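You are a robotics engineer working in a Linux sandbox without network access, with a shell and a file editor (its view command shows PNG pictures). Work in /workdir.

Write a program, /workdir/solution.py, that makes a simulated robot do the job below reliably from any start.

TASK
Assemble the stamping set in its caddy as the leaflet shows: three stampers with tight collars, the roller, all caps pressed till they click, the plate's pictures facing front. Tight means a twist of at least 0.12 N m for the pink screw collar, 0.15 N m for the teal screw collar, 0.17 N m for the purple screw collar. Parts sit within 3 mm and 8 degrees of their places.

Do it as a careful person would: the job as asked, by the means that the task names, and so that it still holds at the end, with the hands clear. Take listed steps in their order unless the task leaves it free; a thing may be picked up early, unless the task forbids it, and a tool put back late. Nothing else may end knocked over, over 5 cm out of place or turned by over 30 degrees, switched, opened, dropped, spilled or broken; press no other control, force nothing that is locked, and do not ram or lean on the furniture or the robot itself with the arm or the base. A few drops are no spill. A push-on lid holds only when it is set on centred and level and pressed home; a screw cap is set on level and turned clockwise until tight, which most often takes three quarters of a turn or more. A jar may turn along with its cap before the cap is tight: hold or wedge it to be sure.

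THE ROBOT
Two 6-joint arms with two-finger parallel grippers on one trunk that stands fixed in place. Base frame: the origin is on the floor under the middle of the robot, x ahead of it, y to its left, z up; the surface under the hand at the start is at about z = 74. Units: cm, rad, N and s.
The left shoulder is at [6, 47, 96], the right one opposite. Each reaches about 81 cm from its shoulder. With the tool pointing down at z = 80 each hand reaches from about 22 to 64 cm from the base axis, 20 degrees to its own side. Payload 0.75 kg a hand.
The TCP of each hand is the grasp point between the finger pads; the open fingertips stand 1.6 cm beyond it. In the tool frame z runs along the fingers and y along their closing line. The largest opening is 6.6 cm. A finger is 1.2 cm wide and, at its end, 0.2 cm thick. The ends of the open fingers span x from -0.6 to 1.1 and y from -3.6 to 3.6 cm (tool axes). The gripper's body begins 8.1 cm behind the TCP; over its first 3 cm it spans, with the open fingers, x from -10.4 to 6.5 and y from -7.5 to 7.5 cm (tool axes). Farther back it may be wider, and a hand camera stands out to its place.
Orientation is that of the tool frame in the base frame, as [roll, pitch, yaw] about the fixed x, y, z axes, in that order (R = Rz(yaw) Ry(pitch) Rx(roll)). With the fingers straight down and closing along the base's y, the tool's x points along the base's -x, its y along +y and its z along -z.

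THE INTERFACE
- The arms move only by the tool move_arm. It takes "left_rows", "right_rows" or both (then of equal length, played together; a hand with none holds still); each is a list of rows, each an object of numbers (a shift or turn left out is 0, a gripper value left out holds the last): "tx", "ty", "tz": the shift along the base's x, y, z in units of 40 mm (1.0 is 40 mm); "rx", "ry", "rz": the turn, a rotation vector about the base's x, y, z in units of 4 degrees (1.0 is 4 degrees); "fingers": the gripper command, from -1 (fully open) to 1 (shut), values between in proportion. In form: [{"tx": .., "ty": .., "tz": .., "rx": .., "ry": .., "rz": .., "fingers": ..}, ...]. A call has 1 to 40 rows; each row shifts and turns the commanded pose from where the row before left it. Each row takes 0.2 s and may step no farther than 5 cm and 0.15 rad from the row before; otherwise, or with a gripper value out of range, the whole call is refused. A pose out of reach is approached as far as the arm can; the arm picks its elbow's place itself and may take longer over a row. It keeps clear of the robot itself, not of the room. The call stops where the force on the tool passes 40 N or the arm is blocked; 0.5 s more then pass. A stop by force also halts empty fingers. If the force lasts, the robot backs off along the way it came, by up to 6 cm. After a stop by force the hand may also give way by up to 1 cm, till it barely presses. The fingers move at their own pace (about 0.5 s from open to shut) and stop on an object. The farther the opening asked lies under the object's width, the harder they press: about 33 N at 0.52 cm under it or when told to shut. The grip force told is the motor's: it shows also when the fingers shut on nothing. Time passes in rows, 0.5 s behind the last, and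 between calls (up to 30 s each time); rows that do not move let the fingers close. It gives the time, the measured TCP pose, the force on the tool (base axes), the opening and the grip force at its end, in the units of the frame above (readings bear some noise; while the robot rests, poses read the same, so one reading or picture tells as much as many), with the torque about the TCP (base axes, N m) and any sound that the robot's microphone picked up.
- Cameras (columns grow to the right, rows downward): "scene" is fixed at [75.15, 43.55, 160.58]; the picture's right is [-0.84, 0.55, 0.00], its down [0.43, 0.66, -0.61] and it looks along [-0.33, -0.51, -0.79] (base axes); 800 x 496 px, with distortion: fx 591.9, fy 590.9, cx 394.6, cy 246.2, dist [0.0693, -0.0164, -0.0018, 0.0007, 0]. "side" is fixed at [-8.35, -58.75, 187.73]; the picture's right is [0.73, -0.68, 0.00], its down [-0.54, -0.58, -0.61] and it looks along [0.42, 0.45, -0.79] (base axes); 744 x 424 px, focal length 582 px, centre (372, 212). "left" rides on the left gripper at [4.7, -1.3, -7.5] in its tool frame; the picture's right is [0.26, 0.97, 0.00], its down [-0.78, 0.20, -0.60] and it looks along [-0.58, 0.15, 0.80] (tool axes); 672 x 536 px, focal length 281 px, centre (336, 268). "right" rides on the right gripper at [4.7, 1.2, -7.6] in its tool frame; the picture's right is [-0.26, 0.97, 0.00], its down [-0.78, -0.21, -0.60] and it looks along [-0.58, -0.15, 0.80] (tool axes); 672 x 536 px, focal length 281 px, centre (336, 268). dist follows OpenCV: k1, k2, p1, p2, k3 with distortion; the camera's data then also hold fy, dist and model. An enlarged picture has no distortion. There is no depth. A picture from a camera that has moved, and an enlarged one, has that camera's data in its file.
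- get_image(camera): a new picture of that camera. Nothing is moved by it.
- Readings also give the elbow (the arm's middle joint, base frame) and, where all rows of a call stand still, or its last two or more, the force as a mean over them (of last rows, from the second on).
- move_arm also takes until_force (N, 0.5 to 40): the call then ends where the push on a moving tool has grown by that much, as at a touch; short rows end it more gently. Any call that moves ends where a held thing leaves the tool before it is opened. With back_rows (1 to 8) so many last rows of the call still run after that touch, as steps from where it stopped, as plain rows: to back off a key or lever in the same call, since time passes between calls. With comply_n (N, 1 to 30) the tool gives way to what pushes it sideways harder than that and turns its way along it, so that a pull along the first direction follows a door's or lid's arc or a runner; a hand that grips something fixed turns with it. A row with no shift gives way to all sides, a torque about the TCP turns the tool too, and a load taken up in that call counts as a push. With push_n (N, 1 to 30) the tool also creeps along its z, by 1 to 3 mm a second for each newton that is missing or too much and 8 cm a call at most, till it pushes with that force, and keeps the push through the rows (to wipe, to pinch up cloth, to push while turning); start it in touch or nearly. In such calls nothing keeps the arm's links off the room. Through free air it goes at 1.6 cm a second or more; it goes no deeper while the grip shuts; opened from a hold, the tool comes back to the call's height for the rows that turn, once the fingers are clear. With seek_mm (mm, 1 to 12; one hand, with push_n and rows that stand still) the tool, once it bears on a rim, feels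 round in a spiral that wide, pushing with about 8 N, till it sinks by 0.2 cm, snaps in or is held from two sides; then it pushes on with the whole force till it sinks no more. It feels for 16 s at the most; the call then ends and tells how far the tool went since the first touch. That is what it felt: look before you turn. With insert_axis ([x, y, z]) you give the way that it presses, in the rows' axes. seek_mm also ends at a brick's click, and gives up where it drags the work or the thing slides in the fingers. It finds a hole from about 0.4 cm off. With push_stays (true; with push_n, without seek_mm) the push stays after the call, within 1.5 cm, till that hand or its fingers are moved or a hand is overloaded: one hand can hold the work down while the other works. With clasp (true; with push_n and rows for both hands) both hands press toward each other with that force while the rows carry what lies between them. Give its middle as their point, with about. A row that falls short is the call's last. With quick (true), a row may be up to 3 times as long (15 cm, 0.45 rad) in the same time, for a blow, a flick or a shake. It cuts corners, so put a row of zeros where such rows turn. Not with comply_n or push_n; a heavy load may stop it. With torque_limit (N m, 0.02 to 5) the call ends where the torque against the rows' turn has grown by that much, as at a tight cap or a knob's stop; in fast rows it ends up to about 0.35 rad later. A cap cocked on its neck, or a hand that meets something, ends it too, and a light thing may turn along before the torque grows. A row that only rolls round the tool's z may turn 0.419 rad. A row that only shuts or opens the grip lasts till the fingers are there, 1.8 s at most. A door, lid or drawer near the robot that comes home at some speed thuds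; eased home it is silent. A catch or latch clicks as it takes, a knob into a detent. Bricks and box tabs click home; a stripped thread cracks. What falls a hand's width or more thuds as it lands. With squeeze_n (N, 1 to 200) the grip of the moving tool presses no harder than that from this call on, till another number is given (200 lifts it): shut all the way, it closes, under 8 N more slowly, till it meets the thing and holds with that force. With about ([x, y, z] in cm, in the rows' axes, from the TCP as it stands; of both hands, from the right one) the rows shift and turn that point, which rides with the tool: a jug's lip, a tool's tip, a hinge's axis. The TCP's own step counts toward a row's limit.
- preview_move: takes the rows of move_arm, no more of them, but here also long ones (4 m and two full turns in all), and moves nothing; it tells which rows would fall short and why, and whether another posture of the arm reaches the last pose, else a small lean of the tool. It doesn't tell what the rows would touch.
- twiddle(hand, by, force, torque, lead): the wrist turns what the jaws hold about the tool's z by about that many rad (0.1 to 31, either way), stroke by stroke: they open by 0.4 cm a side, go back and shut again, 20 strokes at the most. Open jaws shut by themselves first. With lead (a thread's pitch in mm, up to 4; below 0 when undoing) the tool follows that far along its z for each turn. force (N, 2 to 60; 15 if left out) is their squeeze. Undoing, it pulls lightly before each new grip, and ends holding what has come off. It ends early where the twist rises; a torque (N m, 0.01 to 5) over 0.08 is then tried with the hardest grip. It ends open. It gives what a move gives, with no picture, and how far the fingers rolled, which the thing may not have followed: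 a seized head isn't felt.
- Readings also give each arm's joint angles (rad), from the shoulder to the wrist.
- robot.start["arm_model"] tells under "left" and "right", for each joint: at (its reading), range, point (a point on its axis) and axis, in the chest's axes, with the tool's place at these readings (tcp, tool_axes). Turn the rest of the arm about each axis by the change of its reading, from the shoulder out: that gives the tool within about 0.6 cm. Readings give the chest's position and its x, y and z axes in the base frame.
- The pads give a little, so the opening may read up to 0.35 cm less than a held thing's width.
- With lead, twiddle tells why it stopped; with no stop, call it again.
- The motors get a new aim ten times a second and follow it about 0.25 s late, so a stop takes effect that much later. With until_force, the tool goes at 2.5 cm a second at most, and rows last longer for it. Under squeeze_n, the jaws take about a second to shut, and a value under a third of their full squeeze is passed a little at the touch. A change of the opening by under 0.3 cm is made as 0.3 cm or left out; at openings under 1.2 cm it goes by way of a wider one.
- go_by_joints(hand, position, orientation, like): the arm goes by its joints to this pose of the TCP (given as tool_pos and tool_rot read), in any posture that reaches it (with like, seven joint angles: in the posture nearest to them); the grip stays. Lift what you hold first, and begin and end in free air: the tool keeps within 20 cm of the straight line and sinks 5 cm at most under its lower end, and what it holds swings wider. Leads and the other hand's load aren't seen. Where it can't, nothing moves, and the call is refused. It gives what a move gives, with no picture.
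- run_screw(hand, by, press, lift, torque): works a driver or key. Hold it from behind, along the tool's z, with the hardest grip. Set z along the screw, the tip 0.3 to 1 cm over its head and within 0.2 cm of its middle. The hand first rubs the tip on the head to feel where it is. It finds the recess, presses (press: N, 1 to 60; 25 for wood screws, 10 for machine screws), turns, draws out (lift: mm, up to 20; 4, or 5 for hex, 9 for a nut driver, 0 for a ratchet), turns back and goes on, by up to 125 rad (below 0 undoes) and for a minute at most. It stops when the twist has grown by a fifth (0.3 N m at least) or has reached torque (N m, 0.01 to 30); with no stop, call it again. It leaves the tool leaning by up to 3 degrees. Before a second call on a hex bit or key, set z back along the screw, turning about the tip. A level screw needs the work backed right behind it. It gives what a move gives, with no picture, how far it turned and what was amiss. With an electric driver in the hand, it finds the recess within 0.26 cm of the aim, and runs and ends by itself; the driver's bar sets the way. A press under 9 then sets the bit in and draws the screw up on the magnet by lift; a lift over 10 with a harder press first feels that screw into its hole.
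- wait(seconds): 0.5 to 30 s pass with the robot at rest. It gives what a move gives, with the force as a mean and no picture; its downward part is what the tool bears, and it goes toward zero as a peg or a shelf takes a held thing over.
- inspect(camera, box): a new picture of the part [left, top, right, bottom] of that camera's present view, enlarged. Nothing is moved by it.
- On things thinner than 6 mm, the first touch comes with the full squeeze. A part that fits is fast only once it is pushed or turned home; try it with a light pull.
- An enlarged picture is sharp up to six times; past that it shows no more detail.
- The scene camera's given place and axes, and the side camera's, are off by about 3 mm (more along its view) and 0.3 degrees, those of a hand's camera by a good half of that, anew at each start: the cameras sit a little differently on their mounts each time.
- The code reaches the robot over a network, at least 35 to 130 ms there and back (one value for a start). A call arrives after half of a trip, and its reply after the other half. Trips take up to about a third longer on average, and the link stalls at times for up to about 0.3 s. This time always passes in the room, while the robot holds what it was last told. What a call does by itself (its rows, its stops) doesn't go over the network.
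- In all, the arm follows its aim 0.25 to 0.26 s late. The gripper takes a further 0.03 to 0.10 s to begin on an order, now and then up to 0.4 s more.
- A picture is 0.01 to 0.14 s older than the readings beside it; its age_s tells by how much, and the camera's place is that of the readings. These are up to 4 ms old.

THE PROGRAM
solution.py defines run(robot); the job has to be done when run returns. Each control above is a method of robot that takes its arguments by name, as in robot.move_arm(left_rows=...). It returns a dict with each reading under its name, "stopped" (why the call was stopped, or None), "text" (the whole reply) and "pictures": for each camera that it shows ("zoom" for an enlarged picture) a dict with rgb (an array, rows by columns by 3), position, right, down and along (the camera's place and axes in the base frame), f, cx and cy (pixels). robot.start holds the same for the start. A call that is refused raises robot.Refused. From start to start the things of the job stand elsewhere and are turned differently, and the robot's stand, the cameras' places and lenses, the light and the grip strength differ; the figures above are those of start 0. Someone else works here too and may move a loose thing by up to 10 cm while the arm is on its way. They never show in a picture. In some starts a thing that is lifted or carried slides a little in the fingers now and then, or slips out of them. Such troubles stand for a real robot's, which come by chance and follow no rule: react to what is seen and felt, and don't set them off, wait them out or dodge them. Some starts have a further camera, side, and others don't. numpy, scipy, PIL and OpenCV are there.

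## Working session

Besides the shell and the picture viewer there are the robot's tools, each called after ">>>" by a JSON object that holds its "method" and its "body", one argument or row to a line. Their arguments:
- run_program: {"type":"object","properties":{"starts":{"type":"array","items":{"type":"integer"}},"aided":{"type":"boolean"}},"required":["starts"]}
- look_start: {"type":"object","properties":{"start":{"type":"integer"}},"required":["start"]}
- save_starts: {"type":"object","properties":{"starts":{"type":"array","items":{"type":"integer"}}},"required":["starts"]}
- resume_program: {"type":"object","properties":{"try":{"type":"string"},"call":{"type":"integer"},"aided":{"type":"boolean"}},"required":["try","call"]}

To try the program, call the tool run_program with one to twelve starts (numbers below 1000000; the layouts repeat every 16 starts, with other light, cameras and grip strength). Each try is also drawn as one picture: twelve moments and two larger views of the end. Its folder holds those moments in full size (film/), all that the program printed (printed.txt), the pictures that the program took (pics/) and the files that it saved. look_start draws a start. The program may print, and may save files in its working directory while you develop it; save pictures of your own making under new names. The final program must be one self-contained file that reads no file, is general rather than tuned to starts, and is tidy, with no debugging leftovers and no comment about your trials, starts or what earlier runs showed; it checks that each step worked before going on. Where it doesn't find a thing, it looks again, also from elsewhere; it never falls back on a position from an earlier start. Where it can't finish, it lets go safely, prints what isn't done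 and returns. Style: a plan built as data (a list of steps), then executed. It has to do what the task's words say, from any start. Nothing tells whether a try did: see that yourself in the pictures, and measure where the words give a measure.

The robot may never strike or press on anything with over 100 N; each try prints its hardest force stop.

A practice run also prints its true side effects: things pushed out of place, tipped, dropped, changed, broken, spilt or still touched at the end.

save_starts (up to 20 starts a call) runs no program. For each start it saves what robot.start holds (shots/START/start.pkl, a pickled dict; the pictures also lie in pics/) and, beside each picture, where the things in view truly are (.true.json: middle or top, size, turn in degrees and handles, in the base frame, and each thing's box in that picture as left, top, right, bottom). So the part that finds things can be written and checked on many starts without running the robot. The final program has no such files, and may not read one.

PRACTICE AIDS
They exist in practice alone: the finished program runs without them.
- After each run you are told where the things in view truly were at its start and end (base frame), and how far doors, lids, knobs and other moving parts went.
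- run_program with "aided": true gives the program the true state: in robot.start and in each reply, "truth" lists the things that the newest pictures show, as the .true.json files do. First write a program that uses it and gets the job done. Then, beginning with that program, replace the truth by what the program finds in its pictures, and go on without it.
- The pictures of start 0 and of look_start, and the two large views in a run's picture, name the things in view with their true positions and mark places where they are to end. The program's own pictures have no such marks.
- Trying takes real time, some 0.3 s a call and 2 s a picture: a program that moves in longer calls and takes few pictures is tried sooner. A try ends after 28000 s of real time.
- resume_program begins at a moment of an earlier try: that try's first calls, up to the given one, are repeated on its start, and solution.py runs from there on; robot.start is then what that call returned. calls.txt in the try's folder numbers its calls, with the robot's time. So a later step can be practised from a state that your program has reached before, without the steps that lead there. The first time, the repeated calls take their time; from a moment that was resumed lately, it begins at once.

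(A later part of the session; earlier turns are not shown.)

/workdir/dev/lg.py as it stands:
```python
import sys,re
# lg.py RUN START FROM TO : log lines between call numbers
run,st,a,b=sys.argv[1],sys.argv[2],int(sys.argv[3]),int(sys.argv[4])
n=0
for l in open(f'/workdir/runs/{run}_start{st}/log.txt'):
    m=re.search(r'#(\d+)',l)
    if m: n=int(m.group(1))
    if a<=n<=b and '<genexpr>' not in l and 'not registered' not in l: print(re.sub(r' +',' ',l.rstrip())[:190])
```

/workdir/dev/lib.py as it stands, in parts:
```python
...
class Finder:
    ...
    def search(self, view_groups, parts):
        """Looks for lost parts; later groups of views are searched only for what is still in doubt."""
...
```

>>> {"method": "run_program", "body": {
  "starts": [144,147,148,150,155,156,145,151,152,157,158,149],
  "aided": true
}}

```text
start 144: the program ran to its end; ended at 2249 s after 1537 calls; force stops 0; side effects: none; picture: runs/048_start144/film.png
truly, at the start (base frame, cm): pink stamper barrel middle [60.6, 13.7, 77.4], turned 76.0 degrees; small jelly head middle [37.6, 31.9, 74.9], turned 161.0 degrees; teal stamper barrel middle [65.4, 3.9, 76.6], turned -69.0 degrees; medium jelly head middle [35.2, 5.4, 76.0], turned -17.0 degrees; purple stamper barrel middle [36.9, 21.2, 77.4], turned 19.0 degrees; large jelly head middle [44.8, 18.8, 76.0], turned -59.0 degrees; roller handle middle [64.6, -21.8, 79.8], turned 109.0 degrees; refill roll middle [51.7, -29.2, 77.2], turned -90.0 degrees; winter picture plate middle [37.4, -11.5, 77.8], turned -90.0 degrees; pink screw collar middle [59.0, -21.0, 75.6], turned -90.0 degrees; pink dust cap middle [37.3, -29.5, 75.8], turned -90.0 degrees; teal screw collar middle [44.5, -29.5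, 75.6], turned -90.0 degrees; teal dust cap middle [37.0, -1.5, 75.8], turned -145.0 degrees; purple screw collar middle [44.5, -21.2, 75.6], turned -90.0 degrees; purple dust cap middle [36.3, 11.6, 75.8], turned -37.0 degrees; yellow end cap middle [51.7, -21.2, 75.4], turned -90.0 degrees
truly, at the end (base frame, cm): pink stamper barrel middle [51.7, 8.2, 78.2], turned 27.0 degrees; teal stamper barrel middle [51.6, 1.8, 78.2], turned -32.0 degrees; purple stamper barrel middle [51.5, -5.4, 78.2], turned -91.0 degrees; roller handle middle [51.4, -12.4, 81.0], turned 84.0 degrees; refill roll middle [51.3, -12.4, 83.5], turned 167.0 degrees; winter picture plate middle [57.2, -1.7, 78.6], turned -91.0 degrees; pink screw collar middle [51.7, 8.2, 80.8], turned -35.0 degrees; pink dust cap middle [51.7, 8.2, 82.1], turned -149.0 degrees; teal screw collar middle [51.6, 1.8, 80.8], turned -16.0 degrees; teal dust cap middle [51.6, 1.8, 82.1], turned -138.0 degrees; purple screw collar middle [51.5, -5.4, 80.8], turned 147.0 degrees; purple dust cap middle [51.5, -5.4, 82.1], turned -39.0 degrees; yellow end cap middle [51.4, -12.4, 86.6], turned 156.0 degrees
put the teal barrel: the teal barrel does not sit right
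done 24 of 24 calls 1537 real 1646 ['1#102 the teal barrel does not sit right']

start 147: the program ran to its end; ended at 2378 s after 1611 calls; force stops 0; side effects: none; picture: runs/048_start147/film.png
truly, at the start (base frame, cm): pink stamper barrel middle [62.1, 22.0, 77.4], turned -79.0 degrees; small jelly head middle [47.8, 10.1, 76.0], turned 8.0 degrees; teal stamper barrel middle [55.6, 24.1, 77.4], turned 148.0 degrees; medium jelly head middle [44.3, 5.3, 76.0], turned 128.0 degrees; purple stamper barrel middle [35.5, 20.4, 77.4], turned 30.0 degrees; large jelly head middle [35.3, 13.6, 76.0], turned -4.0 degrees; roller handle middle [67.0, -34.7, 79.8], turned 60.0 degrees; refill roll middle [51.9, -33.0, 77.2], turned 138.0 degrees; winter picture plate middle [37.4, -16.5, 77.8], turned -90.0 degrees; pink screw collar middle [59.0, -26.0, 75.6], turned -90.0 degrees; pink dust cap middle [37.5, -32.7, 75.8], turned -93.0 degrees; teal screw collar middle [44.5, -34.5, 75.6], turned -90.0 degrees; teal dust cap middle [37.0, -1.2, 75.8], turned 89.0 degrees; purple screw collar middle [44.5, -26.2, 75.6], turned -90.0 degrees; purple dust cap middle [37.7, 5.0, 75.8], turned -90.0 degrees; yellow end cap middle [51.7, -26.2, 75.4], turned -90.0 degrees
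truly, at the end (base frame, cm): pink stamper barrel middle [51.7, 3.3, 78.2], turned -152.0 degrees; teal stamper barrel middle [51.6, -3.1, 78.2], turned -151.0 degrees; purple stamper barrel middle [51.6, -10.3, 78.2], turned -31.0 degrees; roller handle middle [51.5, -17.3, 81.0], turned -34.0 degrees; refill roll middle [51.6, -17.3, 83.5], turned -173.0 degrees; winter picture plate middle [57.3, -6.5, 78.6], turned -91.0 degrees; pink screw collar middle [51.7, 3.3, 80.8], turned -58.0 degrees; pink dust cap middle [51.7, 3.3, 82.1], turned 27.0 degrees; teal screw collar middle [51.6, -3.1, 80.8], turned 6.0 degrees; teal dust cap middle [51.6, -3.0, 82.3], turned 16.0 degrees; purple screw collar middle [51.6, -10.3, 80.8], turned -123.0 degrees; purple dust cap middle [51.6, -10.3, 82.1], turned -165.0 degrees; yellow end cap middle [51.5, -17.3, 86.6], turned 153.0 degrees
put the roll: the roll has slid in the fingers
done 24 of 24 calls 1611 real 1654 ['19#1358 the roll has slid in the fingers']

start 148: the program ran to its end; ended at 2139 s after 1382 calls; force stops 0; side effects: none; picture: runs/048_start148/film.png
truly, at the start (base frame, cm): pink stamper barrel middle [57.8, 14.1, 77.4], turned 91.0 degrees; small jelly head middle [53.3, 21.9, 76.0], turned -150.0 degrees; teal stamper barrel middle [63.1, -9.4, 77.4], turned 105.0 degrees; medium jelly head middle [47.3, 23.3, 76.0], turned 104.0 degrees; purple stamper barrel middle [36.2, 28.4, 77.4], turned 137.0 degrees; large jelly head middle [36.0, 21.0, 76.0], turned -167.0 degrees; roller handle middle [71.6, -29.0, 79.8], turned -120.0 degrees; refill roll middle [53.0, -31.1, 77.2], turned 72.0 degrees; winter picture plate middle [37.4, -11.5, 77.8], turned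 -90.0 degrees; pink screw collar middle [59.2, -19.7, 75.6], turned 77.0 degrees; pink dust cap middle [37.3, -29.5, 75.8], turned -90.0 degrees; teal screw collar middle [44.5, -29.5, 75.6], turned -90.0 degrees; teal dust cap middle [37.3, 1.0, 75.8], turned -90.0 degrees; purple screw collar middle [46.1, -20.7, 75.6], turned -94.0 degrees; purple dust cap middle [37.7, 10.0, 75.8], turned -90.0 degrees; yellow end cap middle [51.7, -21.2, 75.4], turned -90.0 degrees
truly, at the end (base frame, cm): pink stamper barrel middle [51.7, 8.2, 78.2], turned 29.0 degrees; teal stamper barrel middle [51.6, 1.8, 78.2], turned 89.0 degrees; purple stamper barrel middle [51.6, -5.4, 78.2], turned 28.0 degrees; roller handle middle [51.4, -12.3, 81.0], turned -140.0 degrees; refill roll middle [51.4, -12.3, 83.5], turned 101.0 degrees; winter picture plate middle [57.2, -1.7, 78.6], turned -91.0 degrees; pink screw collar middle [51.7, 8.2, 80.8], turned 123.0 degrees; pink dust cap middle [51.7, 8.2, 82.1], turned 28.0 degrees; teal screw collar middle [51.6, 1.8, 80.8], turned 37.0 degrees; teal dust cap middle [51.6, 1.8, 82.1], turned -67.0 degrees; purple screw collar middle [51.6, -5.4, 80.8], turned 4.0 degrees; purple dust cap middle [51.6, -5.4, 82.1], turned -164.0 degrees; yellow end cap middle [51.4, -12.3, 86.6], turned 157.0 degrees; wrist cushion middle [50.9, 65.3, 75.9], turned -88.0 degrees; walnut bridge middle [58.6, 71.0, 75.6], turned -89.0 degrees; bamboo tray middle [56.1, 71.0, 75.1], turned -90.0 degrees
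done 24 of 24 calls 1382 real 1480 []

start 150: the program ran to its end; ended at 2535 s after 1650 calls; force stops 0; side effects: none; picture: runs/048_start150/film.png
truly, at the start (base frame, cm): pink stamper barrel middle [65.0, 12.3, 76.6], turned 11.0 degrees; small jelly head middle [40.4, 18.3, 76.0], turned 147.0 degrees; teal stamper barrel middle [68.5, 22.0, 75.6], turned 79.0 degrees; medium jelly head middle [42.4, 29.2, 76.0], turned -47.0 degrees; purple stamper barrel middle [51.7, 25.2, 77.4], turned -99.0 degrees; large jelly head middle [49.9, 18.3, 76.0], turned -124.0 degrees; roller handle middle [70.5, -31.9, 75.9], turned -110.0 degrees; refill roll middle [51.7, -29.2, 77.2], turned -90.0 degrees; winter picture plate middle [37.4, -11.5, 77.8], turned -90.0 degrees; pink screw collar middle [59.0, -21.0, 75.6], turned -90.0 degrees; pink dust cap middle [37.3, -29.5, 75.8], turned -90.0 degrees; teal screw collar middle [44.5, -29.5, 75.6], turned -90.0 degrees; teal dust cap middle [37.3, 1.0, 75.8], turned -90.0 degrees; purple screw collar middle [45.1, -19.3, 75.6], turned 13.0 degrees; purple dust cap middle [37.3, 8.8, 75.8], turned -160.0 degrees; yellow end cap middle [51.7, -21.2, 75.4], turned -90.0 degrees
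truly, at the end (base frame, cm): pink stamper barrel middle [51.6, 8.3, 78.2], turned 27.0 degrees; teal stamper barrel middle [51.6, 1.9, 78.2], turned 88.0 degrees; purple stamper barrel middle [51.6, -5.2, 78.2], turned -32.0 degrees; roller handle middle [51.6, -12.2, 81.0], turned -136.0 degrees; refill roll middle [51.5, -12.2, 83.5], turned -32.0 degrees; winter picture plate middle [57.4, -1.4, 78.6], turned -90.0 degrees; pink screw collar middle [51.6, 8.3, 80.8], turned -29.0 degrees; pink dust cap middle [51.6, 8.3, 82.1], turned -154.0 degrees; teal screw collar middle [51.6, 1.9, 80.8], turned 27.0 degrees; teal dust cap middle [51.6, 1.9, 82.1], turned -45.0 degrees; purple screw collar middle [51.6, -5.2, 80.8], turned -85.0 degrees; purple dust cap middle [51.6, -5.2, 82.1], turned -176.0 degrees; yellow end cap middle [51.6, -12.2, 86.6], turned 156.0 degrees; wrist cushion middle [50.9, 65.3, 75.9], turned -88.0 degrees; walnut bridge middle [58.6, 71.0, 75.6], turned -89.0 degrees
put the purple barrel: the purple barrel does not sit right
done 24 of 24 calls 1650 real 1773 ['0#183 the purple barrel does not sit right']

start 155: the program ran to its end; ended at 2220 s after 1485 calls; force stops 0; side effects: none; picture: runs/048_start155/film.png
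truly, at the start (base frame, cm): pink stamper barrel middle [67.7, 21.6, 75.2], turned 94.0 degrees; small jelly head middle [41.4, 15.2, 76.0], turned -146.0 degrees; teal stamper barrel middle [68.3, 15.7, 75.6], turned -89.0 degrees; medium jelly head middle [38.6, 26.6, 76.0], turned 89.0 degrees; purple stamper barrel middle [46.9, 26.7, 77.4], turned 105.0 degrees; large jelly head middle [51.9, 18.9, 76.0], turned -11.0 degrees; roller handle middle [36.4, -19.6, 80.6], turned -10.0 degrees; refill roll middle [51.7, -29.2, 77.2], turned -90.0 degrees; winter picture plate middle [37.4, -11.5, 77.8], turned -90.0 degrees; pink screw collar middle [59.0, -21.0, 75.6], turned -90.0 degrees; pink dust cap middle [37.3, -29.5, 75.8], turned -90.0 degrees; teal screw collar middle [44.5, -29.5, 75.6], turned -90.0 degrees; teal dust cap middle [37.3, 1.0, 75.8], turned -90.0 degrees; purple screw collar middle [46.1, -21.1, 75.6], turned -3.0 degrees; purple dust cap middle [37.7, 10.0, 75.8], turned -90.0 degrees; yellow end cap middle [51.7, -21.2, 75.4], turned -90.0 degrees
truly, at the end (base frame, cm): pink stamper barrel middle [51.7, 8.3, 78.2], turned 89.0 degrees; teal stamper barrel middle [51.7, 1.9, 78.2], turned -91.0 degrees; purple stamper barrel middle [51.6, -5.3, 78.2], turned -30.0 degrees; roller handle middle [51.6, -12.3, 81.0], turned -36.0 degrees; refill roll middle [51.6, -12.3, 83.5], turned 99.0 degrees; winter picture plate middle [57.3, -1.5, 78.6], turned -90.0 degrees; pink screw collar middle [51.7, 8.3, 80.8], turned -56.0 degrees; pink dust cap middle [51.7, 8.3, 82.1], turned -150.0 degrees; teal screw collar middle [51.7, 1.9, 80.8], turned -123.0 degrees; teal dust cap middle [51.7, 1.9, 82.1], turned -120.0 degrees; purple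 screw collar middle [51.6, -5.3, 80.8], turned -113.0 degrees; purple dust cap middle [51.6, -5.3, 82.1], turned -159.0 degrees; yellow end cap middle [51.6, -12.3, 86.6], turned 107.0 degrees
put the purple barrel: stopped in row 5 (left hand): the held thing left the tool; the commanded pose is now the measured one
done 24 of 24 calls 1485 real 1608 ['0#264 stopped in row 5 (left hand): the held thing left the tool; the comman']

start 156: the program ran to its end; ended at 2035 s after 1372 calls; force stops 0; side effects: none; picture: runs/048_start156/film.png
truly, at the start (base frame, cm): pink stamper barrel middle [65.3, 19.3, 76.6], turned 155.0 degrees; small jelly head middle [45.5, 11.3, 76.0], turned -48.0 degrees; teal stamper barrel middle [66.3, 3.5, 75.6], turned 100.0 degrees; medium jelly head middle [34.7, 23.2, 76.0], turned 101.0 degrees; purple stamper barrel middle [43.0, 18.9, 77.4], turned -127.0 degrees; large jelly head middle [51.1, 24.1, 76.0], turned 99.0 degrees; roller handle middle [66.8, -33.5, 79.8], turned -13.0 degrees; refill roll middle [51.7, -29.2, 77.2], turned -90.0 degrees; winter picture plate middle [37.4, -11.5, 77.8], turned -90.0 degrees; pink screw collar middle [59.0, -21.0, 75.6], turned -90.0 degrees; pink dust cap middle [37.3, -29.5, 75.8], turned -90.0 degrees; teal screw collar middle [44.5, -29.5, 75.6], turned -90.0 degrees; teal dust cap middle [35.6, -1.2, 75.8], turned -42.0 degrees; purple screw collar middle [44.5, -21.2, 75.6], turned -90.0 degrees; purple dust cap middle [37.7, 10.0, 75.8], turned -90.0 degrees; yellow end cap middle [51.7, -21.2, 75.4], turned -90.0 degrees
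truly, at the end (base frame, cm): pink stamper barrel middle [51.6, 8.4, 78.2], turned 88.0 degrees; teal stamper barrel middle [51.5, 1.9, 78.2], turned 29.0 degrees; purple stamper barrel middle [51.5, -5.2, 78.2], turned -91.0 degrees; roller handle middle [51.5, -12.2, 81.0], turned 20.0 degrees; refill roll middle [51.4, -12.2, 83.5], turned 101.0 degrees; winter picture plate middle [57.0, -1.5, 78.6], turned -90.0 degrees; pink screw collar middle [51.6, 8.4, 80.8], turned -3.0 degrees; pink dust cap middle [51.6, 8.4, 82.1], turned -140.0 degrees; teal screw collar middle [51.5, 1.9, 80.8], turned -1.0 degrees; teal dust cap middle [51.5, 1.9, 82.1], turned 16.0 degrees; purple screw collar middle [51.5, -5.2, 80.8], turned -18.0 degrees; purple dust cap middle [51.5, -5.2, 82.1], turned -71.0 degrees; yellow end cap middle [51.5, -12.2, 86.6], turned 159.0 degrees
done 24 of 24 calls 1372 real 1501 []

start 145: the program ran to its end; ended at 2013 s after 1368 calls; force stops 0; side effects: none; picture: runs/048_start145/film.png
truly, at the start (base frame, cm): pink stamper barrel middle [57.1, 6.2, 77.4], turned 66.0 degrees; small jelly head middle [42.3, 31.3, 74.9], turned -90.0 degrees; teal stamper barrel middle [57.4, 29.4, 77.4], turned -80.0 degrees; medium jelly head middle [34.9, 28.2, 76.0], turned 126.0 degrees; purple stamper barrel middle [32.3, 16.6, 77.4], turned -25.0 degrees; large jelly head middle [45.7, 22.1, 76.0], turned -113.0 degrees; roller handle middle [60.4, -21.8, 79.8], turned 87.0 degrees; refill roll middle [46.9, -31.3, 77.2], turned -90.0 degrees; winter picture plate middle [32.4, -11.5, 77.8], turned -90.0 degrees; pink screw collar middle [54.0, -21.0, 75.6], turned -90.0 degrees; pink dust cap middle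 [32.3, -29.5, 75.8], turned -90.0 degrees; teal screw collar middle [39.5, -29.5, 75.6], turned -90.0 degrees; teal dust cap middle [31.1, -0.9, 75.8], turned -142.0 degrees; purple screw collar middle [39.5, -21.2, 75.6], turned -90.0 degrees; purple dust cap middle [31.9, 8.2, 75.8], turned 38.0 degrees; yellow end cap middle [46.7, -21.2, 75.4], turned -90.0 degrees
truly, at the end (base frame, cm): pink stamper barrel middle [46.6, 8.3, 78.2], turned 27.0 degrees; teal stamper barrel middle [46.6, 1.9, 78.2], turned -91.0 degrees; purple stamper barrel middle [46.6, -5.3, 78.2], turned -152.0 degrees; roller handle middle [46.5, -12.3, 81.0], turned 139.0 degrees; refill roll middle [46.5, -12.3, 83.5], turned 107.0 degrees; winter picture plate middle [52.0, -1.5, 78.6], turned -90.0 degrees; pink screw collar middle [46.6, 8.3, 80.8], turned -29.0 degrees; pink dust cap middle [46.6, 8.3, 82.1], turned -136.0 degrees; teal screw collar middle [46.6, 1.9, 80.8], turned -16.0 degrees; teal dust cap middle [46.6, 1.9, 82.1], turned -38.0 degrees; purple screw collar middle [46.6, -5.3, 80.8], turned 163.0 degrees; purple dust cap middle [46.6, -5.3, 82.1], turned -61.0 degrees; yellow end cap middle [46.5, -12.3, 86.6], turned 106.0 degrees
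done 24 of 24 calls 1368 real 1473 []

start 151: the program ran to its end; ended at 2085 s after 1349 calls; force stops 0; side effects: none; picture: runs/048_start151/film.png
truly, at the start (base frame, cm): pink stamper barrel middle [51.6, 8.8, 77.4], turned -75.0 degrees; small jelly head middle [34.7, 19.0, 76.0], turned 67.0 degrees; teal stamper barrel middle [58.0, -15.6, 77.4], turned 19.0 degrees; medium jelly head middle [41.1, 11.1, 76.0], turned -145.0 degrees; purple stamper barrel middle [44.4, 19.3, 77.4], turned -10.0 degrees; large jelly head middle [29.7, 6.2, 76.0], turned -3.0 degrees; roller handle middle [62.0, -41.5, 79.8], turned -87.0 degrees; refill roll middle [45.4, -39.2, 77.2], turned 111.0 degrees; winter picture plate middle [32.4, -21.5, 77.8], turned -90.0 degrees; pink screw collar middle [54.0, -31.0, 75.6], turned -90.0 degrees; pink dust cap middle [32.3, -39.5, 75.8], turned -90.0 degrees; teal screw collar middle [39.5, -39.5, 75.6], turned -90.0 degrees; teal dust cap middle [34.0, -8.3, 75.8], turned -157.0 degrees; purple screw collar middle [37.8, -29.3, 75.6], turned 103.0 degrees; purple dust cap middle [32.7, 0.0, 75.8], turned -90.0 degrees; yellow end cap middle [46.7, -31.2, 75.4], turned -90.0 degrees
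truly, at the end (base frame, cm): pink stamper barrel middle [46.6, -1.7, 78.2], turned -153.0 degrees; small jelly head middle [46.6, -1.7, 81.2], turned -50.0 degrees; teal stamper barrel middle [46.6, -8.1, 78.2], turned 29.0 degrees; medium jelly head middle [46.6, -8.0, 81.2], turned -125.0 degrees; purple stamper barrel middle [46.6, -15.3, 78.2], turned 148.0 degrees; large jelly head middle [46.6, -15.3, 81.2], turned -170.0 degrees; roller handle middle [46.6, -22.3, 81.0], turned 97.0 degrees; refill roll middle [46.5, -22.3, 83.5], turned -55.0 degrees; winter picture plate middle [52.2, -11.5, 78.6], turned -90.0 degrees; pink screw collar middle [46.6, -1.7, 80.8], turned 61.0 degrees; pink dust cap middle [46.6, -1.7, 82.1], turned 175.0 degrees; teal screw collar middle [46.6, -8.1, 80.8], turned -57.0 degrees; teal dust cap middle [46.6, -8.1, 82.1], turned 83.0 degrees; purple screw collar middle [46.6, -15.3, 80.8], turned -105.0 degrees; purple dust cap middle [46.6, -15.3, 82.1], turned 104.0 degrees; yellow end cap middle [46.6, -22.3, 86.6], turned 110.0 degrees
put the purple barrel: stopped in row 2 (left hand): the held thing left the tool; the commanded pose is now the measured one
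done 24 of 24 calls 1349 real 1470 ['0#80 stopped in row 2 (left hand): the held thing left the tool; the comman']

start 152: the program ran to its end; ended at 1943 s after 1316 calls; force stops 0; side effects: none; picture: runs/048_start152/film.png
truly, at the start (base frame, cm): pink stamper barrel middle [57.5, -9.6, 77.4], turned 97.0 degrees; small jelly head middle [30.1, -0.2, 76.0], turned -18.0 degrees; teal stamper barrel middle [58.3, 12.5, 77.4], turned -132.0 degrees; medium jelly head middle [39.1, 2.9, 76.0], turned -167.0 degrees; purple stamper barrel middle [46.7, 20.2, 77.4], turned -99.0 degrees; large jelly head middle [34.3, 20.0, 76.0], turned -14.0 degrees; roller handle middle [56.4, -31.4, 80.6], turned 166.0 degrees; refill roll middle [46.7, -34.2, 77.2], turned -90.0 degrees; winter picture plate middle [32.4, -16.5, 77.8], turned -90.0 degrees; pink screw collar middle [54.0, -26.0, 75.6], turned -90.0 degrees; pink dust cap middle [31.5, -32.9, 75.8], turned 134.0 degrees; teal screw collar middle [39.5, -34.5, 75.6], turned -90.0 degrees; teal dust cap middle [30.7, -6.4, 75.8], turned 0.0 degrees; purple screw collar middle [39.2, -27.6, 75.6], turned -15.0 degrees; purple dust cap middle [32.7, 5.0, 75.8], turned -90.0 degrees; yellow end cap middle [46.7, -26.2, 75.4], turned -90.0 degrees
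truly, at the end (base frame, cm): pink stamper barrel middle [46.5, 3.3, 78.2], turned 147.0 degrees; teal stamper barrel middle [46.5, -3.1, 78.2], turned -151.0 degrees; purple stamper barrel middle [46.5, -10.3, 78.2], turned -32.0 degrees; roller handle middle [46.5, -17.3, 81.0], turned 0.0 degrees; refill roll middle [46.4, -17.3, 83.5], turned 153.0 degrees; winter picture plate middle [52.1, -6.5, 78.6], turned -90.0 degrees; pink screw collar middle [46.5, 3.3, 80.8], turned -1.0 degrees; pink dust cap middle [46.5, 3.3, 82.1], turned -90.0 degrees; teal screw collar middle [46.5, -3.1, 80.8], turned 3.0 degrees; teal dust cap middle [46.5, -3.1, 82.1], turned -6.0 degrees; purple screw collar middle [46.5, -10.3, 80.8], turned -9.0 degrees; purple dust cap middle [46.5, -10.3, 82.1], turned 177.0 degrees; yellow end cap middle [46.5, -17.3, 86.6], turned 101.0 degrees; grey parts board middle [43.5, -7.0, 75.3], turned -90.0 degrees
done 24 of 24 calls 1316 real 1418 []

start 157: the program ran to its end; ended at 2028 s after 1370 calls; force stops 0; side effects: none; picture: runs/048_start157/film.png
truly, at the start (base frame, cm): pink stamper barrel middle [59.8, 25.2, 76.6], turned -11.0 degrees; small jelly head middle [38.2, 4.0, 76.0], turned 179.0 degrees; teal stamper barrel middle [58.2, -13.3, 77.4], turned 100.0 degrees; medium jelly head middle [37.4, 13.2, 76.0], turned -69.0 degrees; purple stamper barrel middle [31.1, 26.2, 77.0], turned 12.0 degrees; large jelly head middle [31.8, 12.1, 76.0], turned 42.0 degrees; roller handle middle [60.3, -24.4, 79.8], turned 178.0 degrees; refill roll middle [46.7, -34.2, 77.2], turned -90.0 degrees; winter picture plate middle [32.4, -16.5, 77.8], turned -90.0 degrees; pink screw collar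 middle [54.0, -26.0, 75.6], turned -90.0 degrees; pink dust cap middle [32.3, -34.5, 75.8], turned -90.0 degrees; teal screw collar middle [41.0, -35.2, 75.6], turned 95.0 degrees; teal dust cap middle [32.2, -5.3, 75.8], turned -105.0 degrees; purple screw collar middle [39.5, -26.2, 75.6], turned -90.0 degrees; purple dust cap middle [32.7, 5.0, 75.8], turned -90.0 degrees; yellow end cap middle [45.4, -25.4, 75.4], turned 13.0 degrees
truly, at the end (base frame, cm): pink stamper barrel middle [46.6, 3.3, 78.2], turned -32.0 degrees; teal stamper barrel middle [46.5, -3.1, 78.2], turned 148.0 degrees; purple stamper barrel middle [46.5, -10.2, 78.2], turned -152.0 degrees; roller handle middle [46.4, -17.2, 81.0], turned 70.0 degrees; refill roll middle [46.4, -17.2, 83.5], turned 157.0 degrees; winter picture plate middle [52.1, -6.5, 78.6], turned -90.0 degrees; pink screw collar middle [46.6, 3.3, 80.8], turned -29.0 degrees; pink dust cap middle [46.6, 3.3, 82.1], turned -115.0 degrees; teal screw collar middle [46.5, -3.1, 80.8], turned 158.0 degrees; teal dust cap middle [46.5, -3.1, 82.1], turned -72.0 degrees; purple screw collar middle [46.5, -10.2, 80.8], turned -3.0 degrees; purple dust cap middle [46.5, -10.2, 82.1], turned 104.0 degrees; yellow end cap middle [46.4, -17.2, 86.6], turned 31.0 degrees; wrist cushion middle [45.9, 60.3, 75.9], turned -88.0 degrees; grey parts board middle [43.5, -7.0, 75.3], turned -90.0 degrees; walnut bridge middle [53.6, 66.0, 75.6], turned -89.0 degrees
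put the pink jelly: the pink jelly is not where it was
done 24 of 24 calls 1370 real 1473 ['5#318 the pink jelly is not where it was']

start 158: the program ran to its end; ended at 2287 s after 1635 calls; force stops 0; side effects: none; picture: runs/048_start158/film.png
truly, at the start (base frame, cm): pink stamper barrel middle [50.5, 21.3, 77.4], turned -94.0 degrees; small jelly head middle [33.9, 18.4, 76.0], turned -98.0 degrees; teal stamper barrel middle [58.2, -20.1, 77.4], turned -36.0 degrees; medium jelly head middle [46.1, 17.4, 76.0], turned 75.0 degrees; purple stamper barrel middle [30.1, 13.7, 77.4], turned -8.0 degrees; large jelly head middle [44.1, 23.1, 76.0], turned 37.0 degrees; roller handle middle [54.0, -34.5, 80.6], turned -90.0 degrees; refill roll middle [46.7, -34.2, 77.2], turned -90.0 degrees; winter picture plate middle [32.4, -16.5, 77.8], turned -90.0 degrees; pink screw collar middle [54.0, -26.0, 75.6], turned -90.0 degrees; pink dust cap middle [32.3, -34.5, 75.8], turned -90.0 degrees; teal screw collar middle [39.5, -34.5, 75.6], turned -90.0 degrees; teal dust cap middle [30.5, -4.2, 75.8], turned -42.0 degrees; purple screw collar middle [39.5, -26.2, 75.6], turned -90.0 degrees; purple dust cap middle [32.7, 5.0, 75.8], turned -90.0 degrees; yellow end cap middle [46.7, -26.2, 75.4], turned -90.0 degrees
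truly, at the end (base frame, cm): pink stamper barrel middle [46.6, 3.3, 78.2], turned 87.0 degrees; teal stamper barrel middle [46.5, -3.1, 78.2], turned 28.0 degrees; purple stamper barrel middle [46.4, -10.3, 78.2], turned -32.0 degrees; roller handle middle [46.3, -17.3, 81.0], turned -163.0 degrees; refill roll middle [46.2, -17.3, 83.5], turned 111.0 degrees; winter picture plate middle [51.9, -6.6, 78.6], turned -91.0 degrees; pink screw collar middle [46.6, 3.3, 80.8], turned 1.0 degrees; pink dust cap middle [46.6, 3.3, 82.1], turned -108.0 degrees; teal screw collar middle [46.5, -3.1, 80.8], turned 14.0 degrees; teal dust cap middle [46.5, -3.1, 82.1], turned -118.0 degrees; purple screw collar middle [46.4, -10.3, 80.8], turned 66.0 degrees; purple dust cap middle [46.4, -10.3, 82.1], turned -121.0 degrees; yellow end cap middle [46.3, -17.3, 86.6], turned 105.0 degrees; grey parts board middle [43.5, -7.0, 75.3], turned -90.0 degrees
put the purple jelly: the purple jelly is not where it was
put the purple jelly: the purple jelly is not where it was
put the purple jelly: the purple jelly is not where it was
put the purple jelly: the purple jelly is not where it was
put the purple jelly: the purple jelly is not where it was
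press the pink cap: the pink cap does not show in its place
put the plate: the plate does not go in
done 24 of 24 calls 1635 real 1709 ['3#193 the purple jelly is not where it was', '3#298 the purple jelly is not where it was', '3#323 the purple jelly is not where it was', '3#348 the purple jelly is not where it was', '3#373 the purple jelly is not where it was', '17#1134 the pink cap does not show in its place', '22#1506 the plate does not go in']

start 149: the program ran to its end; ended at 2302 s after 1610 calls; force stops 2, the hardest at 41 N; side effects: none; picture: runs/048_start149/film.png
truly, at the start (base frame, cm): pink stamper barrel middle [56.5, 14.0, 75.2], turned 112.0 degrees; small jelly head middle [38.9, 16.7, 76.0], turned -84.0 degrees; teal stamper barrel middle [56.2, 0.3, 75.6], turned 90.0 degrees; medium jelly head middle [34.5, 22.9, 76.0], turned 22.0 degrees; purple stamper barrel middle [41.0, 28.8, 77.4], turned -13.0 degrees; large jelly head middle [27.8, 19.2, 76.0], turned -146.0 degrees; roller handle middle [59.4, -32.4, 75.9], turned 111.0 degrees; refill roll middle [43.6, -28.8, 77.2], turned 38.0 degrees; winter picture plate middle [27.4, -11.5, 77.8], turned -90.0 degrees; pink screw collar middle [49.6, -23.0, 75.6], turned -40.0 degrees; pink dust cap middle [27.3, -29.5, 75.8], turned -90.0 degrees; teal screw collar middle [35.4, -29.9, 75.6], turned 141.0 degrees; teal dust cap middle [27.9, -4.6, 75.8], turned -24.0 degrees; purple screw collar middle [34.5, -21.2, 75.6], turned -90.0 degrees; purple dust cap middle [29.1, 4.4, 75.8], turned 59.0 degrees; yellow end cap middle [41.7, -21.2, 75.4], turned -90.0 degrees
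truly, at the end (base frame, cm): pink stamper barrel middle [41.6, 8.4, 78.2], turned 87.0 degrees; teal stamper barrel middle [41.7, 2.0, 78.2], turned 29.0 degrees; purple stamper barrel middle [41.6, -5.2, 78.2], turned 150.0 degrees; roller handle middle [59.4, -32.4, 75.9], turned 111.0 degrees; refill roll middle [43.6, -28.8, 77.2], turned 38.0 degrees; winter picture plate middle [27.3, -11.5, 77.8], turned -90.0 degrees; pink screw collar middle [41.6, 8.4, 80.8], turned 61.0 degrees; pink dust cap middle [41.6, 8.4, 82.1], turned -142.0 degrees; teal screw collar middle [41.7, 2.0, 80.8], turned -107.0 degrees; teal dust cap middle [41.7, 2.0, 82.1], turned -25.0 degrees; purple screw collar middle [41.6, -5.2, 80.8], turned 171.0 degrees; purple dust cap middle [42.2, -5.1, 82.4], turned 77.0 degrees; yellow end cap middle [41.7, -21.2, 75.4], turned -90.0 degrees; stamping caddy middle [43.5, -1.9, 75.9], turned -90.0 degrees; grey parts board middle [38.5, -2.0, 75.3], turned -90.0 degrees; stamping set leaflet middle [69.1, -7.1, 87.3], turned -92.0 degrees
press the purple cap: stopped in row 3 (right hand): the force on the tool passed its limit at 41 N (the readings are from after the stop); the commanded pose is now the measured one
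press the purple cap: the purple cap does not sit right
press the purple cap: stopped in row 3 (right hand): the force on the tool passed its limit at 41 N (the readings are from after the stop); the commanded pose is now the measured one
press the purple cap: the purple cap does not sit right
press the purple cap: the purple cap does not sit right
press the purple cap: the purple cap does not sit right
press the purple cap: the purple cap does not sit right
not parked right
done 16 of 24 calls 1610 real 1686 ['13#1142 stopped in row 3 (right hand): the force on the tool passed its limit ', '13#1300 the purple cap does not sit right', '13#1345 stopped in row 3 (right hand): the force on the tool passed its limit ', '13#1389 the purple cap does not sit right', '13#1446 the purple cap does not sit right', '13#1500 the purple cap does not sit right', '13#1554 the purple cap does not sit right', '13#1610 the purple cap does not sit right']
```

```bash
cd /workdir; grep -n "STEP 1[2-7]" runs/048_start149/log.txt | head -20 | tr '\n' ';'; echo; n=$(grep -m1 "STEP 12" runs/048_start149/log.txt | sed 's/.*#\([0-9]*\).*/\1/'); python dev/lg.py 048 149 $n 1150 | cut -c1-170 | awk '/STEP 14/{s=1} /STEP 13/{s=0} !s' | head -70
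```

```text
318:STEP 12 put purple cap #1087 t1710;339:STEP 13 press purple cap #1120 t1753;357:STEP 14 put teal cap #1161 t1794;376:STEP 15 press teal cap #1200 t1851;381:STEP 16 put pink cap #1215 t1868;403:STEP 17 press pink cap #1252 t1920;408:STEP 13 press purple cap #1271 t1946;422:STEP 12 put purple cap #1319 t1992;428:STEP 13 press purple cap #1329 t2010;439:STEP 13 press purple cap #1364 t2038;453:STEP 12 put purple cap #1408 t2080;459:STEP 13 press purple cap #1418 t2097;473:STEP 12 put purple cap #1465 t2140;479:STEP 13 press purple cap #1475 t2158;493:STEP 12 put purple cap #1519 t2196;499:STEP 13 press purple cap #1529 t2214;513:STEP 12 put purple cap #1573 t2252;519:STEP 13 press purple cap #1583 t2269;
 #1087 measure_seated pink collar s0.87 sup0.91 moved [ 0. -0.21 0.04] err [ 0.1 -0.22 0.04] tilt 2/0
 => truth [41.6, 8.3, 80.8] tilt 0 yaw 59.0 off seat [-0.1 -0.01 -0. ]
STEP 12 put purple cap #1087 t1710
 grasp left tilt 22 az -103 camz -0.4 q [-0.95 0.61 1.76 -0.6 0.55 1.25] h1.3 rise 2.3 1 0.8s
 #1093 locate s0.95 [28.6 3.8 75.82] err [-0.06 0.16 0.02] tilt 0/0
 grasp left tilt 23 az -104 camz -0.4 q [-0.94 0.6 1.77 -0.62 0.55 1.29] h1.3 rise 2.3 1 1.5s
 #1097 locate s0.95 [28.6 3.8 75.84] err [-0.05 0.16 0.04] tilt 0/0
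 #1103 held s0.87 sup0.82 w4.43 foot [0.83 0.11 2.06] err [-0.04 0.09 -0.01] tilt 1/0
 #1105 held s0.87 sup0.82 w4.43 foot [0.83 0.1 2.05] err [-0.09 0.16 0.11] tilt 0/0
 place seat left tilt 22 az -88 camz -0.4 q [-0.88 0.92 0.9 -0.31 1. 0.71]
 #1110 caddy slid [-0.34 -0.18 0.03 -0. -0. -0.01]
 #1110 held s0.97 sup0.99 w4.43 foot [0.82 0.09 2.05] err [-0.13 -0.28 0.13] tilt 1/1
 #1110 stray purple collar s0.87 sup0.82 moved [ 0.01 -0.07 0.02] err [-0.22 -0.24 0.02] tilt 1/0
 #1113 held s0.93 sup0.88 w4.43 foot [0.84 0.09 2.05] err [-0.14 -0.23 0.12] tilt 0/1
 #1113 stray purple collar s0.89 sup0.83 moved [ 0.03 -0.1 0.01] err [-0.2 -0.27 0.01] tilt 1/0
 #1113 insert from [0.03 0.05 1.36] [-0.3 -0.1 0.1] true [0.18 0.29 1.23]
 #1115 INS purple cap seat 0.39 F [ 5. -7. 11.] | 10 d8,-1 | 49 d7,-32
 #1120 measure_seated purple cap s0.84 sup0.86 moved [ 0.44 -0.11 0.15] err [-0.17 -0.25 0.01] tilt 7/9
 => truth [42.1, -5.3, 82.4] tilt 9 yaw 76.0 off seat [0.74 0.15 0.14]
STEP 13 press purple cap #1120 t1753
 #1141 move_arm STOP stopped in row 3 (right hand): the force on the tool passed its limit [([0.2, 1.9, 1.5], array([ 0.92, 0.78, 0. , 1.06, -0.16, 1.28, 1.61]))]
 TROUBLE #1142 stopped in row 3 (right hand): the force on the tool passed its limit at 41 N (the readings are from after the stop); the commanded pose is now the measure
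 #1144 MOVED purple jelly [41.7, -5.2, 81.2] 0 -> [41.4, -5.6, 81.4] 5
 #1144 MOVED purple collar [41.6, -5.2, 80.8] 0 -> [41.4, -5.6, 80.9] 5
 #1144 MOVED purple cap [42.1, -5.2, 82.4] 9 -> [41.8, -5.6, 82.5] 6
 #1145 MOVED purple jelly [41.4, -5.6, 81.4] 5 -> [41.6, -5.2, 81.2] 0
 #1145 MOVED purple collar [41.4, -5.6, 80.9] 5 -> [41.6, -5.2, 80.8] 0
 #1145 MOVED purple cap [41.8, -5.6, 82.5] 6 -> [42.1, -5.1, 82.4] 8
 #1148 caddy slid [ 0.21 0.21 0. -0. 0. 0. ]
```

```bash
cd /workdir; python dev/lg.py 048 149 1271 1408 | cut -c1-170 | head -48; python dev/lg.py 048 149 960 1087 | grep -E "slid|look|stray|measure_s" | cut -c1-150; ls runs/048_start149/pics | awk -F_ '$1>=1105 && $1<=1125' | tr '\n' ' '
```

```text
 #1271 measure_seated pink cap s0.97 sup0.97 moved [-0. -0.2 0.01] err [-0.01 -0.18 0. ] tilt 2/0
 => truth [41.6, 8.3, 82.1] tilt 0 yaw -142.0 off seat [ 0. -0.05 0. ]
STEP 13 press purple cap #1271 t1946
 #1292 pushed [41.13 -6.02 83.25] right False
 #1294 measure_seated purple cap s0.81 sup0.79 moved [0.43 0.08 0.38] err [-0.04 0.03 0.07] tilt 3/9
 #1300 inspect True [35.68 -4.26 96.5 ]
 #1300 measure_seated purple cap s0.89 sup0.95 moved [0.48 0.06 0.29] err [ 0.08 0.02 -0.02] tilt 7/9
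 TROUBLE #1300 the purple cap does not sit right
 #1319 survey 1s caddy [43.03 -2.72 77.2 ] leaflet [59.21 -7.86]
 handle [ 59.09 -33.12 75.91] s0.78 az -2 err [0.14 0.05 0.01] tilt 81/80
STEP 12 put purple cap #1319 t1992
 grasp right tilt 16 az 19 camz -0.3 q [ 0.91 0.68 1.33 -0.17 0.9 0.68] h1.3 rise 2.5 1 2.4s
 #1325 locate s0.85 [41.64 -5.94 82.44] err [-0.02 0.03 0.04] tilt 3/9
 grasp right tilt 20 az 15 camz -0.3 q [ 0.93 0.66 1.39 -0.27 0.84 0.78] h1.3 rise 2.4 1 3.6s
 #1329 locate s0.85 [41.71 -5.95 82.41] err [0.05 0.01 0.01] tilt 4/9
 => truth [42.1, -5.2, 82.4] tilt 9 yaw 77.0 off seat [0.52 0.05 0.14]
STEP 13 press purple cap #1329 t2010
 #1344 move_arm STOP stopped in row 3 (right hand): the force on the tool passed its limit [([0.7, 1.4, 3.7], array([ 0.9 , 0.71, 0. , 1.19, -0.13, 1.1 , 0.82]))]
 TROUBLE #1345 stopped in row 3 (right hand): the force on the tool passed its limit at 41 N (the readings are from after the stop); the commanded pose is now the measure
 #1364 survey 0s caddy [43.03 -2.72 77.2 ] leaflet [59.21 -7.86]
 handle [ 59.09 -33.12 75.91] s0.78 az -2 err [0.14 0.05 0.01] tilt 81/80
STEP 13 press purple cap #1364 t2038
 #1381 pushed [41.13 -6.02 83.25] right False
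 #1383 measure_seated purple cap s0.79 sup0.77 moved [0.42 0.08 0.39] err [-0.05 -0.07 0.08] tilt 3/8
 #1389 inspect True [35.65 -4.34 96.44]
 #1389 measure_seated purple cap s0.87 sup0.92 moved [0.45 0.07 0.33] err [ 0.02 -0.07 0.02] tilt 5/8
 TROUBLE #1389 the purple cap does not sit right
 #1408 survey 1s caddy [43.03 -2.72 77.2 ] leaflet [59.21 -7.86]
 handle [ 59.09 -33.12 75.91] s0.78 az -2 err [0.14 0.05 0.01] tilt 81/80
STEP 12 put purple cap #1408 t2080
 grasp right tilt 17 az 16 camz -0.3 q [ 0.92 0.67 1.35 -0.21 0.89 0.72] h1.3 rise 2.5 1 1.1s
 #1087 measure_seated pink collar s0.87 sup0.91 moved [ 0. -0.21 0.04] err [ 0.1 -0.22 0.04] tilt 2/0
```

```bash
cd /workdir; cat > dev/capstat.py <<'E'
import glob,re,sys
rows=[]
for f in sorted(glob.glob('runs/04[018]_start*/log.txt')):
    L=[re.sub(' +',' ',l.rstrip()) for l in open(f)]
    for i,l in enumerate(L):
        m=re.search(r'INS (\w+) cap seat ([-.\d]+) F (\[.*?\]) \| (.*)',l)
        if m:
            ms=[];tr=''
            for k in L[i+1:i+14]:
                if 'INS' in k or k.startswith('STEP'): break
                if 'measure_seated' in k: ms.append(re.search(r'moved (\[.*?\])',k).group(1)+' '+k.split('tilt')[-1])
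                if '=> truth' in k or 'TROUBLE' in k: tr=k.split('tilt')[-1][:3] if 'truth' in k else 'TROUBLE'
            rows.append((float(m.group(2)),f[5:8]+'_'+f.split('start')[1].split('/')[0],m.group(1),m.group(3),m.group(4),ms,tr))
rows.sort(key=lambda r:-r[0])
print(len(rows))
for r in rows[:32]: print(*r)
import numpy as np
off=[(np.hypot(*[float(x) for x in r[5][0].split(']')[0][1:].split()][:2]),r) for r in rows if r[5]]
off.sort(key=lambda x:-x[0])
print('--- by offset')
for o,r in off[:10]: print('%.2f'%o,*r)
E
python dev/capstat.py
```

```text
137
0.71 041_130 teal [ 0. -2. 4.] 36 d10,-12 [] 
0.62 048_157 purple [-2. -1. 11.] 25 d13,7 | 72 d16,22 [] 
0.51 040_86 pink [-4. -3. 3.] 26 d13,9 | 61 d17,17 [] 
0.47 048_156 purple [-1. -2. 6.] 19 d10,6 | 57 d19,17 [] 
0.45 048_148 pink [-11. -10. 6.] 3 d1,13 | 55 d26,32 [] 
0.4 040_90 purple [-0. -1. 7.] 7 d7,4 | 50 d5,-17 ['[-0.01 -0.06 -0. ]  1/0']  0 
0.4 048_147 pink [-8. -9. 4.] 14 d-4,10 | 50 d14,9 ['[ 0.03 -0.3 0.32]  8/0', '[ 0.06 -0.03 -0.02]  1/0']  0 
0.39 048_149 purple [ 5. -7. 11.] 10 d8,-1 | 49 d7,-32 ['[ 0.44 -0.11 0.15]  7/9']  9 
0.36 048_149 teal [-10. 8. 8.] 5 d4,2 | 46 d5,-19 ['[ 0.03 -0.2 0.15]  2/0']  0 
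0.36 048_155 pink [-8. -9. 6.] 26 d-0,5 | 46 d9,14 ['[-0.18 -0.19 0.26]  5/0']  0 
0.35 048_158 teal [-2. -4. 8.] 4 d-2,3 | 45 d10,6 ['[ 0.02 -0.1 0.02]  1/0']  0 
0.34 040_95 teal [1. 1. 6.] 3 d-0,-10 | 44 d5,16 ['[-0.01 0.05 0.01]  0/0']  0 
0.34 040_95 pink [2. 3. 5.] 4 d-6,11 | 44 d13,23 ['[0. 0.25 0.2 ]  9/10', '[-0.01 0.2 0.25]  11/10'] TROUBLE
0.34 048_150 pink [1. 1. 4.] 11 d3,4 | 44 d10,21 ['[-0.27 -0.2 0.37]  4/0', '[ 0.09 -0. 0.01]  1/0']  0 
0.34 048_157 purple [-2. -1. 9.] 1 d-12,11 | 44 d6,3 ['[ 0.04 -0. 0.01]  0/6']  6 
0.33 040_82 purple [5. 8. 7.] 1 d-3,-15 | 43 d11,11 ['[ 0.02 -0.05 0.01]  0/0']  0 
0.33 040_85 pink [4. 4. 6.] 5 d-7,14 | 43 d15,42 ['[-0. 0.25 0.23]  6/12']  12
0.33 041_130 pink [-2. -3. 5.] 0 d-27,-11 | 43 d7,6 ['[0.03 0.02 0.05]  0/0']  0 
0.33 041_137 pink [-0. -0. 7.] 4 d8,13 | 43 d4,-13 ['[-0.03 -0. 0.04]  0/0']  0 
0.33 048_148 pink [-3. -4. 7.] 3 d-15,16 | 43 d15,16 ['[ 0.01 -0.39 0.26]  4/0']  0 
0.31 041_137 pink [-4. -5. 5.] 13 d9,6 | 41 d15,17 ['[0.23 0.21 0.24]  9/12', '[0.26 0.24 0.19]  9/12'] TROUBLE
0.31 048_144 pink [1. 0. 4.] -0 d-15,9 | 41 d9,7 ['[0.06 0.02 0.08]  0/0']  0 
0.31 048_147 purple [-7. -7. 5.] 19 d-1,13 | 41 d11,-2 ['[0.08 0.01 0.01]  1/0']  0 
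0.28 041_130 teal [ 2. -3. 7.] -0 d13,5 | 38 d8,-30 ['[ 0.04 -0.08 0.03]  1/0']  0 
0.25 040_83 pink [5. 3. 5.] -2 d-13,10 | 35 d14,16 ['[0.06 0.01 0.04]  0/0']  0 
0.23 040_80 pink [1. 1. 3.] 7 d-8,11 | 33 d16,13 ['[0.05 0.06 0.23]  1/10']  10
0.23 040_82 pink [-2. -4. 3.] 4 d4,7 | 33 d15,19 ['[ 0.01 -0.05 0.03]  1/0']  0 
0.23 040_86 teal [1. 1. 4.] 12 d0,1 | 33 d6,9 ['[0.04 0.06 0. ]  1/0']  0 
0.22 048_155 purple [1. 4. 4.] 9 d3,13 | 32 d27,19 ['[ 0.08 -0.01 0.03]  1/0']  0 
0.2 040_86 purple [2. 3. 6.] 8 d5,14 | 30 d18,19 ['[0.06 0.01 0. ]  0/0']  0 
0.18 048_148 teal [-1. 2. 4.] -10 d-7,4 | 28 d22,-10 ['[ 0.02 -0.01 -0. ]  0/0']  0 
0.16 041_138 purple [ 3. -4. 7.] 2 d2,3 | 26 d3,-12 ['[0.03 0.01 0.03]  0/0']  0 
--- by offset
0.45 0.39 048_149 purple [ 5. -7. 11.] 10 d8,-1 | 49 d7,-32 ['[ 0.44 -0.11 0.15]  7/9']  9 
0.39 0.33 048_148 pink [-3. -4. 7.] 3 d-15,16 | 43 d15,16 ['[ 0.01 -0.39 0.26]  4/0']  0 
0.34 0.34 048_150 pink [1. 1. 4.] 11 d3,4 | 44 d10,21 ['[-0.27 -0.2 0.37]  4/0', '[ 0.09 -0. 0.01]  1/0']  0 
0.32 0.1 041_134 pink [1. 0. 3.] 2 d7,-4 | 20 d2,16 ['[-0.26 -0.19 0.29]  5/0']  0 
0.31 0.31 041_137 pink [-4. -5. 5.] 13 d9,6 | 41 d15,17 ['[0.23 0.21 0.24]  9/12', '[0.26 0.24 0.19]  9/12'] TROUBLE
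0.30 0.4 048_147 pink [-8. -9. 4.] 14 d-4,10 | 50 d14,9 ['[ 0.03 -0.3 0.32]  8/0', '[ 0.06 -0.03 -0.02]  1/0']  0 
0.26 0.36 048_155 pink [-8. -9. 6.] 26 d-0,5 | 46 d9,14 ['[-0.18 -0.19 0.26]  5/0']  0 
0.25 0.34 040_95 pink [2. 3. 5.] 4 d-6,11 | 44 d13,23 ['[0. 0.25 0.2 ]  9/10', '[-0.01 0.2 0.25]  11/10'] TROUBLE
0.25 0.33 040_85 pink [4. 4. 6.] 5 d-7,14 | 43 d15,42 ['[-0. 0.25 0.23]  6/12']  12
0.22 0.05 048_156 pink [2. 4. 4.] 0 d-6,5 | 15 d3,3 ['[-0.2 -0.09 0.19]  5/0']  0 
```

```bash
cd /workdir; python dev/lg.py 048 158 185 420 | cut -c1-150 | grep -vE "held|insert from|grasp|place seat|stray|INS" | head -60
```

```text
 #187 locate s0.87 [43.86 22.6 76.35] err [0.03 0.14 0.35] tilt 0/0
 TROUBLE #193 the purple jelly is not where it was
 #212 survey 5s caddy [48.23 -7.64 77.2 ] leaflet [65.53 6.35]
STEP 4 put teal jelly #212 t294
 #218 locate s0.89 [45.97 16.68 76.35] err [ 0.14 -0.08 0.35] tilt 0/0
 #224 locate s0.89 [45.96 16.62 76.4 ] err [ 0.14 -0.14 0.4 ] tilt 0/0
 #253 measure_seated teal jelly s0.22 sup0.45 moved [ 0.1 -0.09 0.03] err [ 0.04 -0.1 0.08] tilt 1/0
 => truth [46.7, -3.1, 81.2] tilt 0 yaw -39.0 off seat [ 0.08 -0.01 -0.05]
STEP 5 put pink jelly #253 t364
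 #259 locate s0.83 [33.65 17.75 76.16] err [ 0.02 -0.01 0.16] tilt 0/0
 #263 locate s0.83 [33.82 17.86 76.34] err [0.19 0.09 0.34] tilt 0/0
 #292 measure_seated pink jelly s0.24 sup0.47 moved [ 0.03 -0.16 0.03] err [ 0.08 -0.19 0.08] tilt 2/0
 => truth [46.6, 3.3, 81.2] tilt 0 yaw -44.0 off seat [-0.05 -0.01 -0.05]
STEP 3 put purple jelly #292 t416
 TROUBLE #298 the purple jelly is not where it was
 #317 survey 5s caddy [48.23 -7.64 77.2 ] leaflet [65.53 6.35]
STEP 3 put purple jelly #317 t437
 TROUBLE #323 the purple jelly is not where it was
 #342 survey 5s caddy [48.23 -7.64 77.2 ] leaflet [65.53 6.35]
STEP 3 put purple jelly #342 t460
 TROUBLE #348 the purple jelly is not where it was
 #367 survey 12s caddy [48.23 -7.64 77.2 ] leaflet [65.53 6.35]
STEP 3 put purple jelly #367 t487
 TROUBLE #373 the purple jelly is not where it was
 #392 survey 6s caddy [48.23 -7.64 77.2 ] leaflet [65.53 6.35]
STEP 3 put purple jelly #392 t512
 #398 locate s0.88 [43.96 22.55 76.45] err [0.13 0.09 0.45] tilt 1/0
 #402 locate s0.88 [43.98 22.56 76.39] err [0.15 0.1 0.39] tilt 1/0
 #406 down [ 0.34 -0.05 0.13] [-0.29 0.59 1.9 -1.07 0.74 2.11] F [-5.6 2.5 3.7]
```

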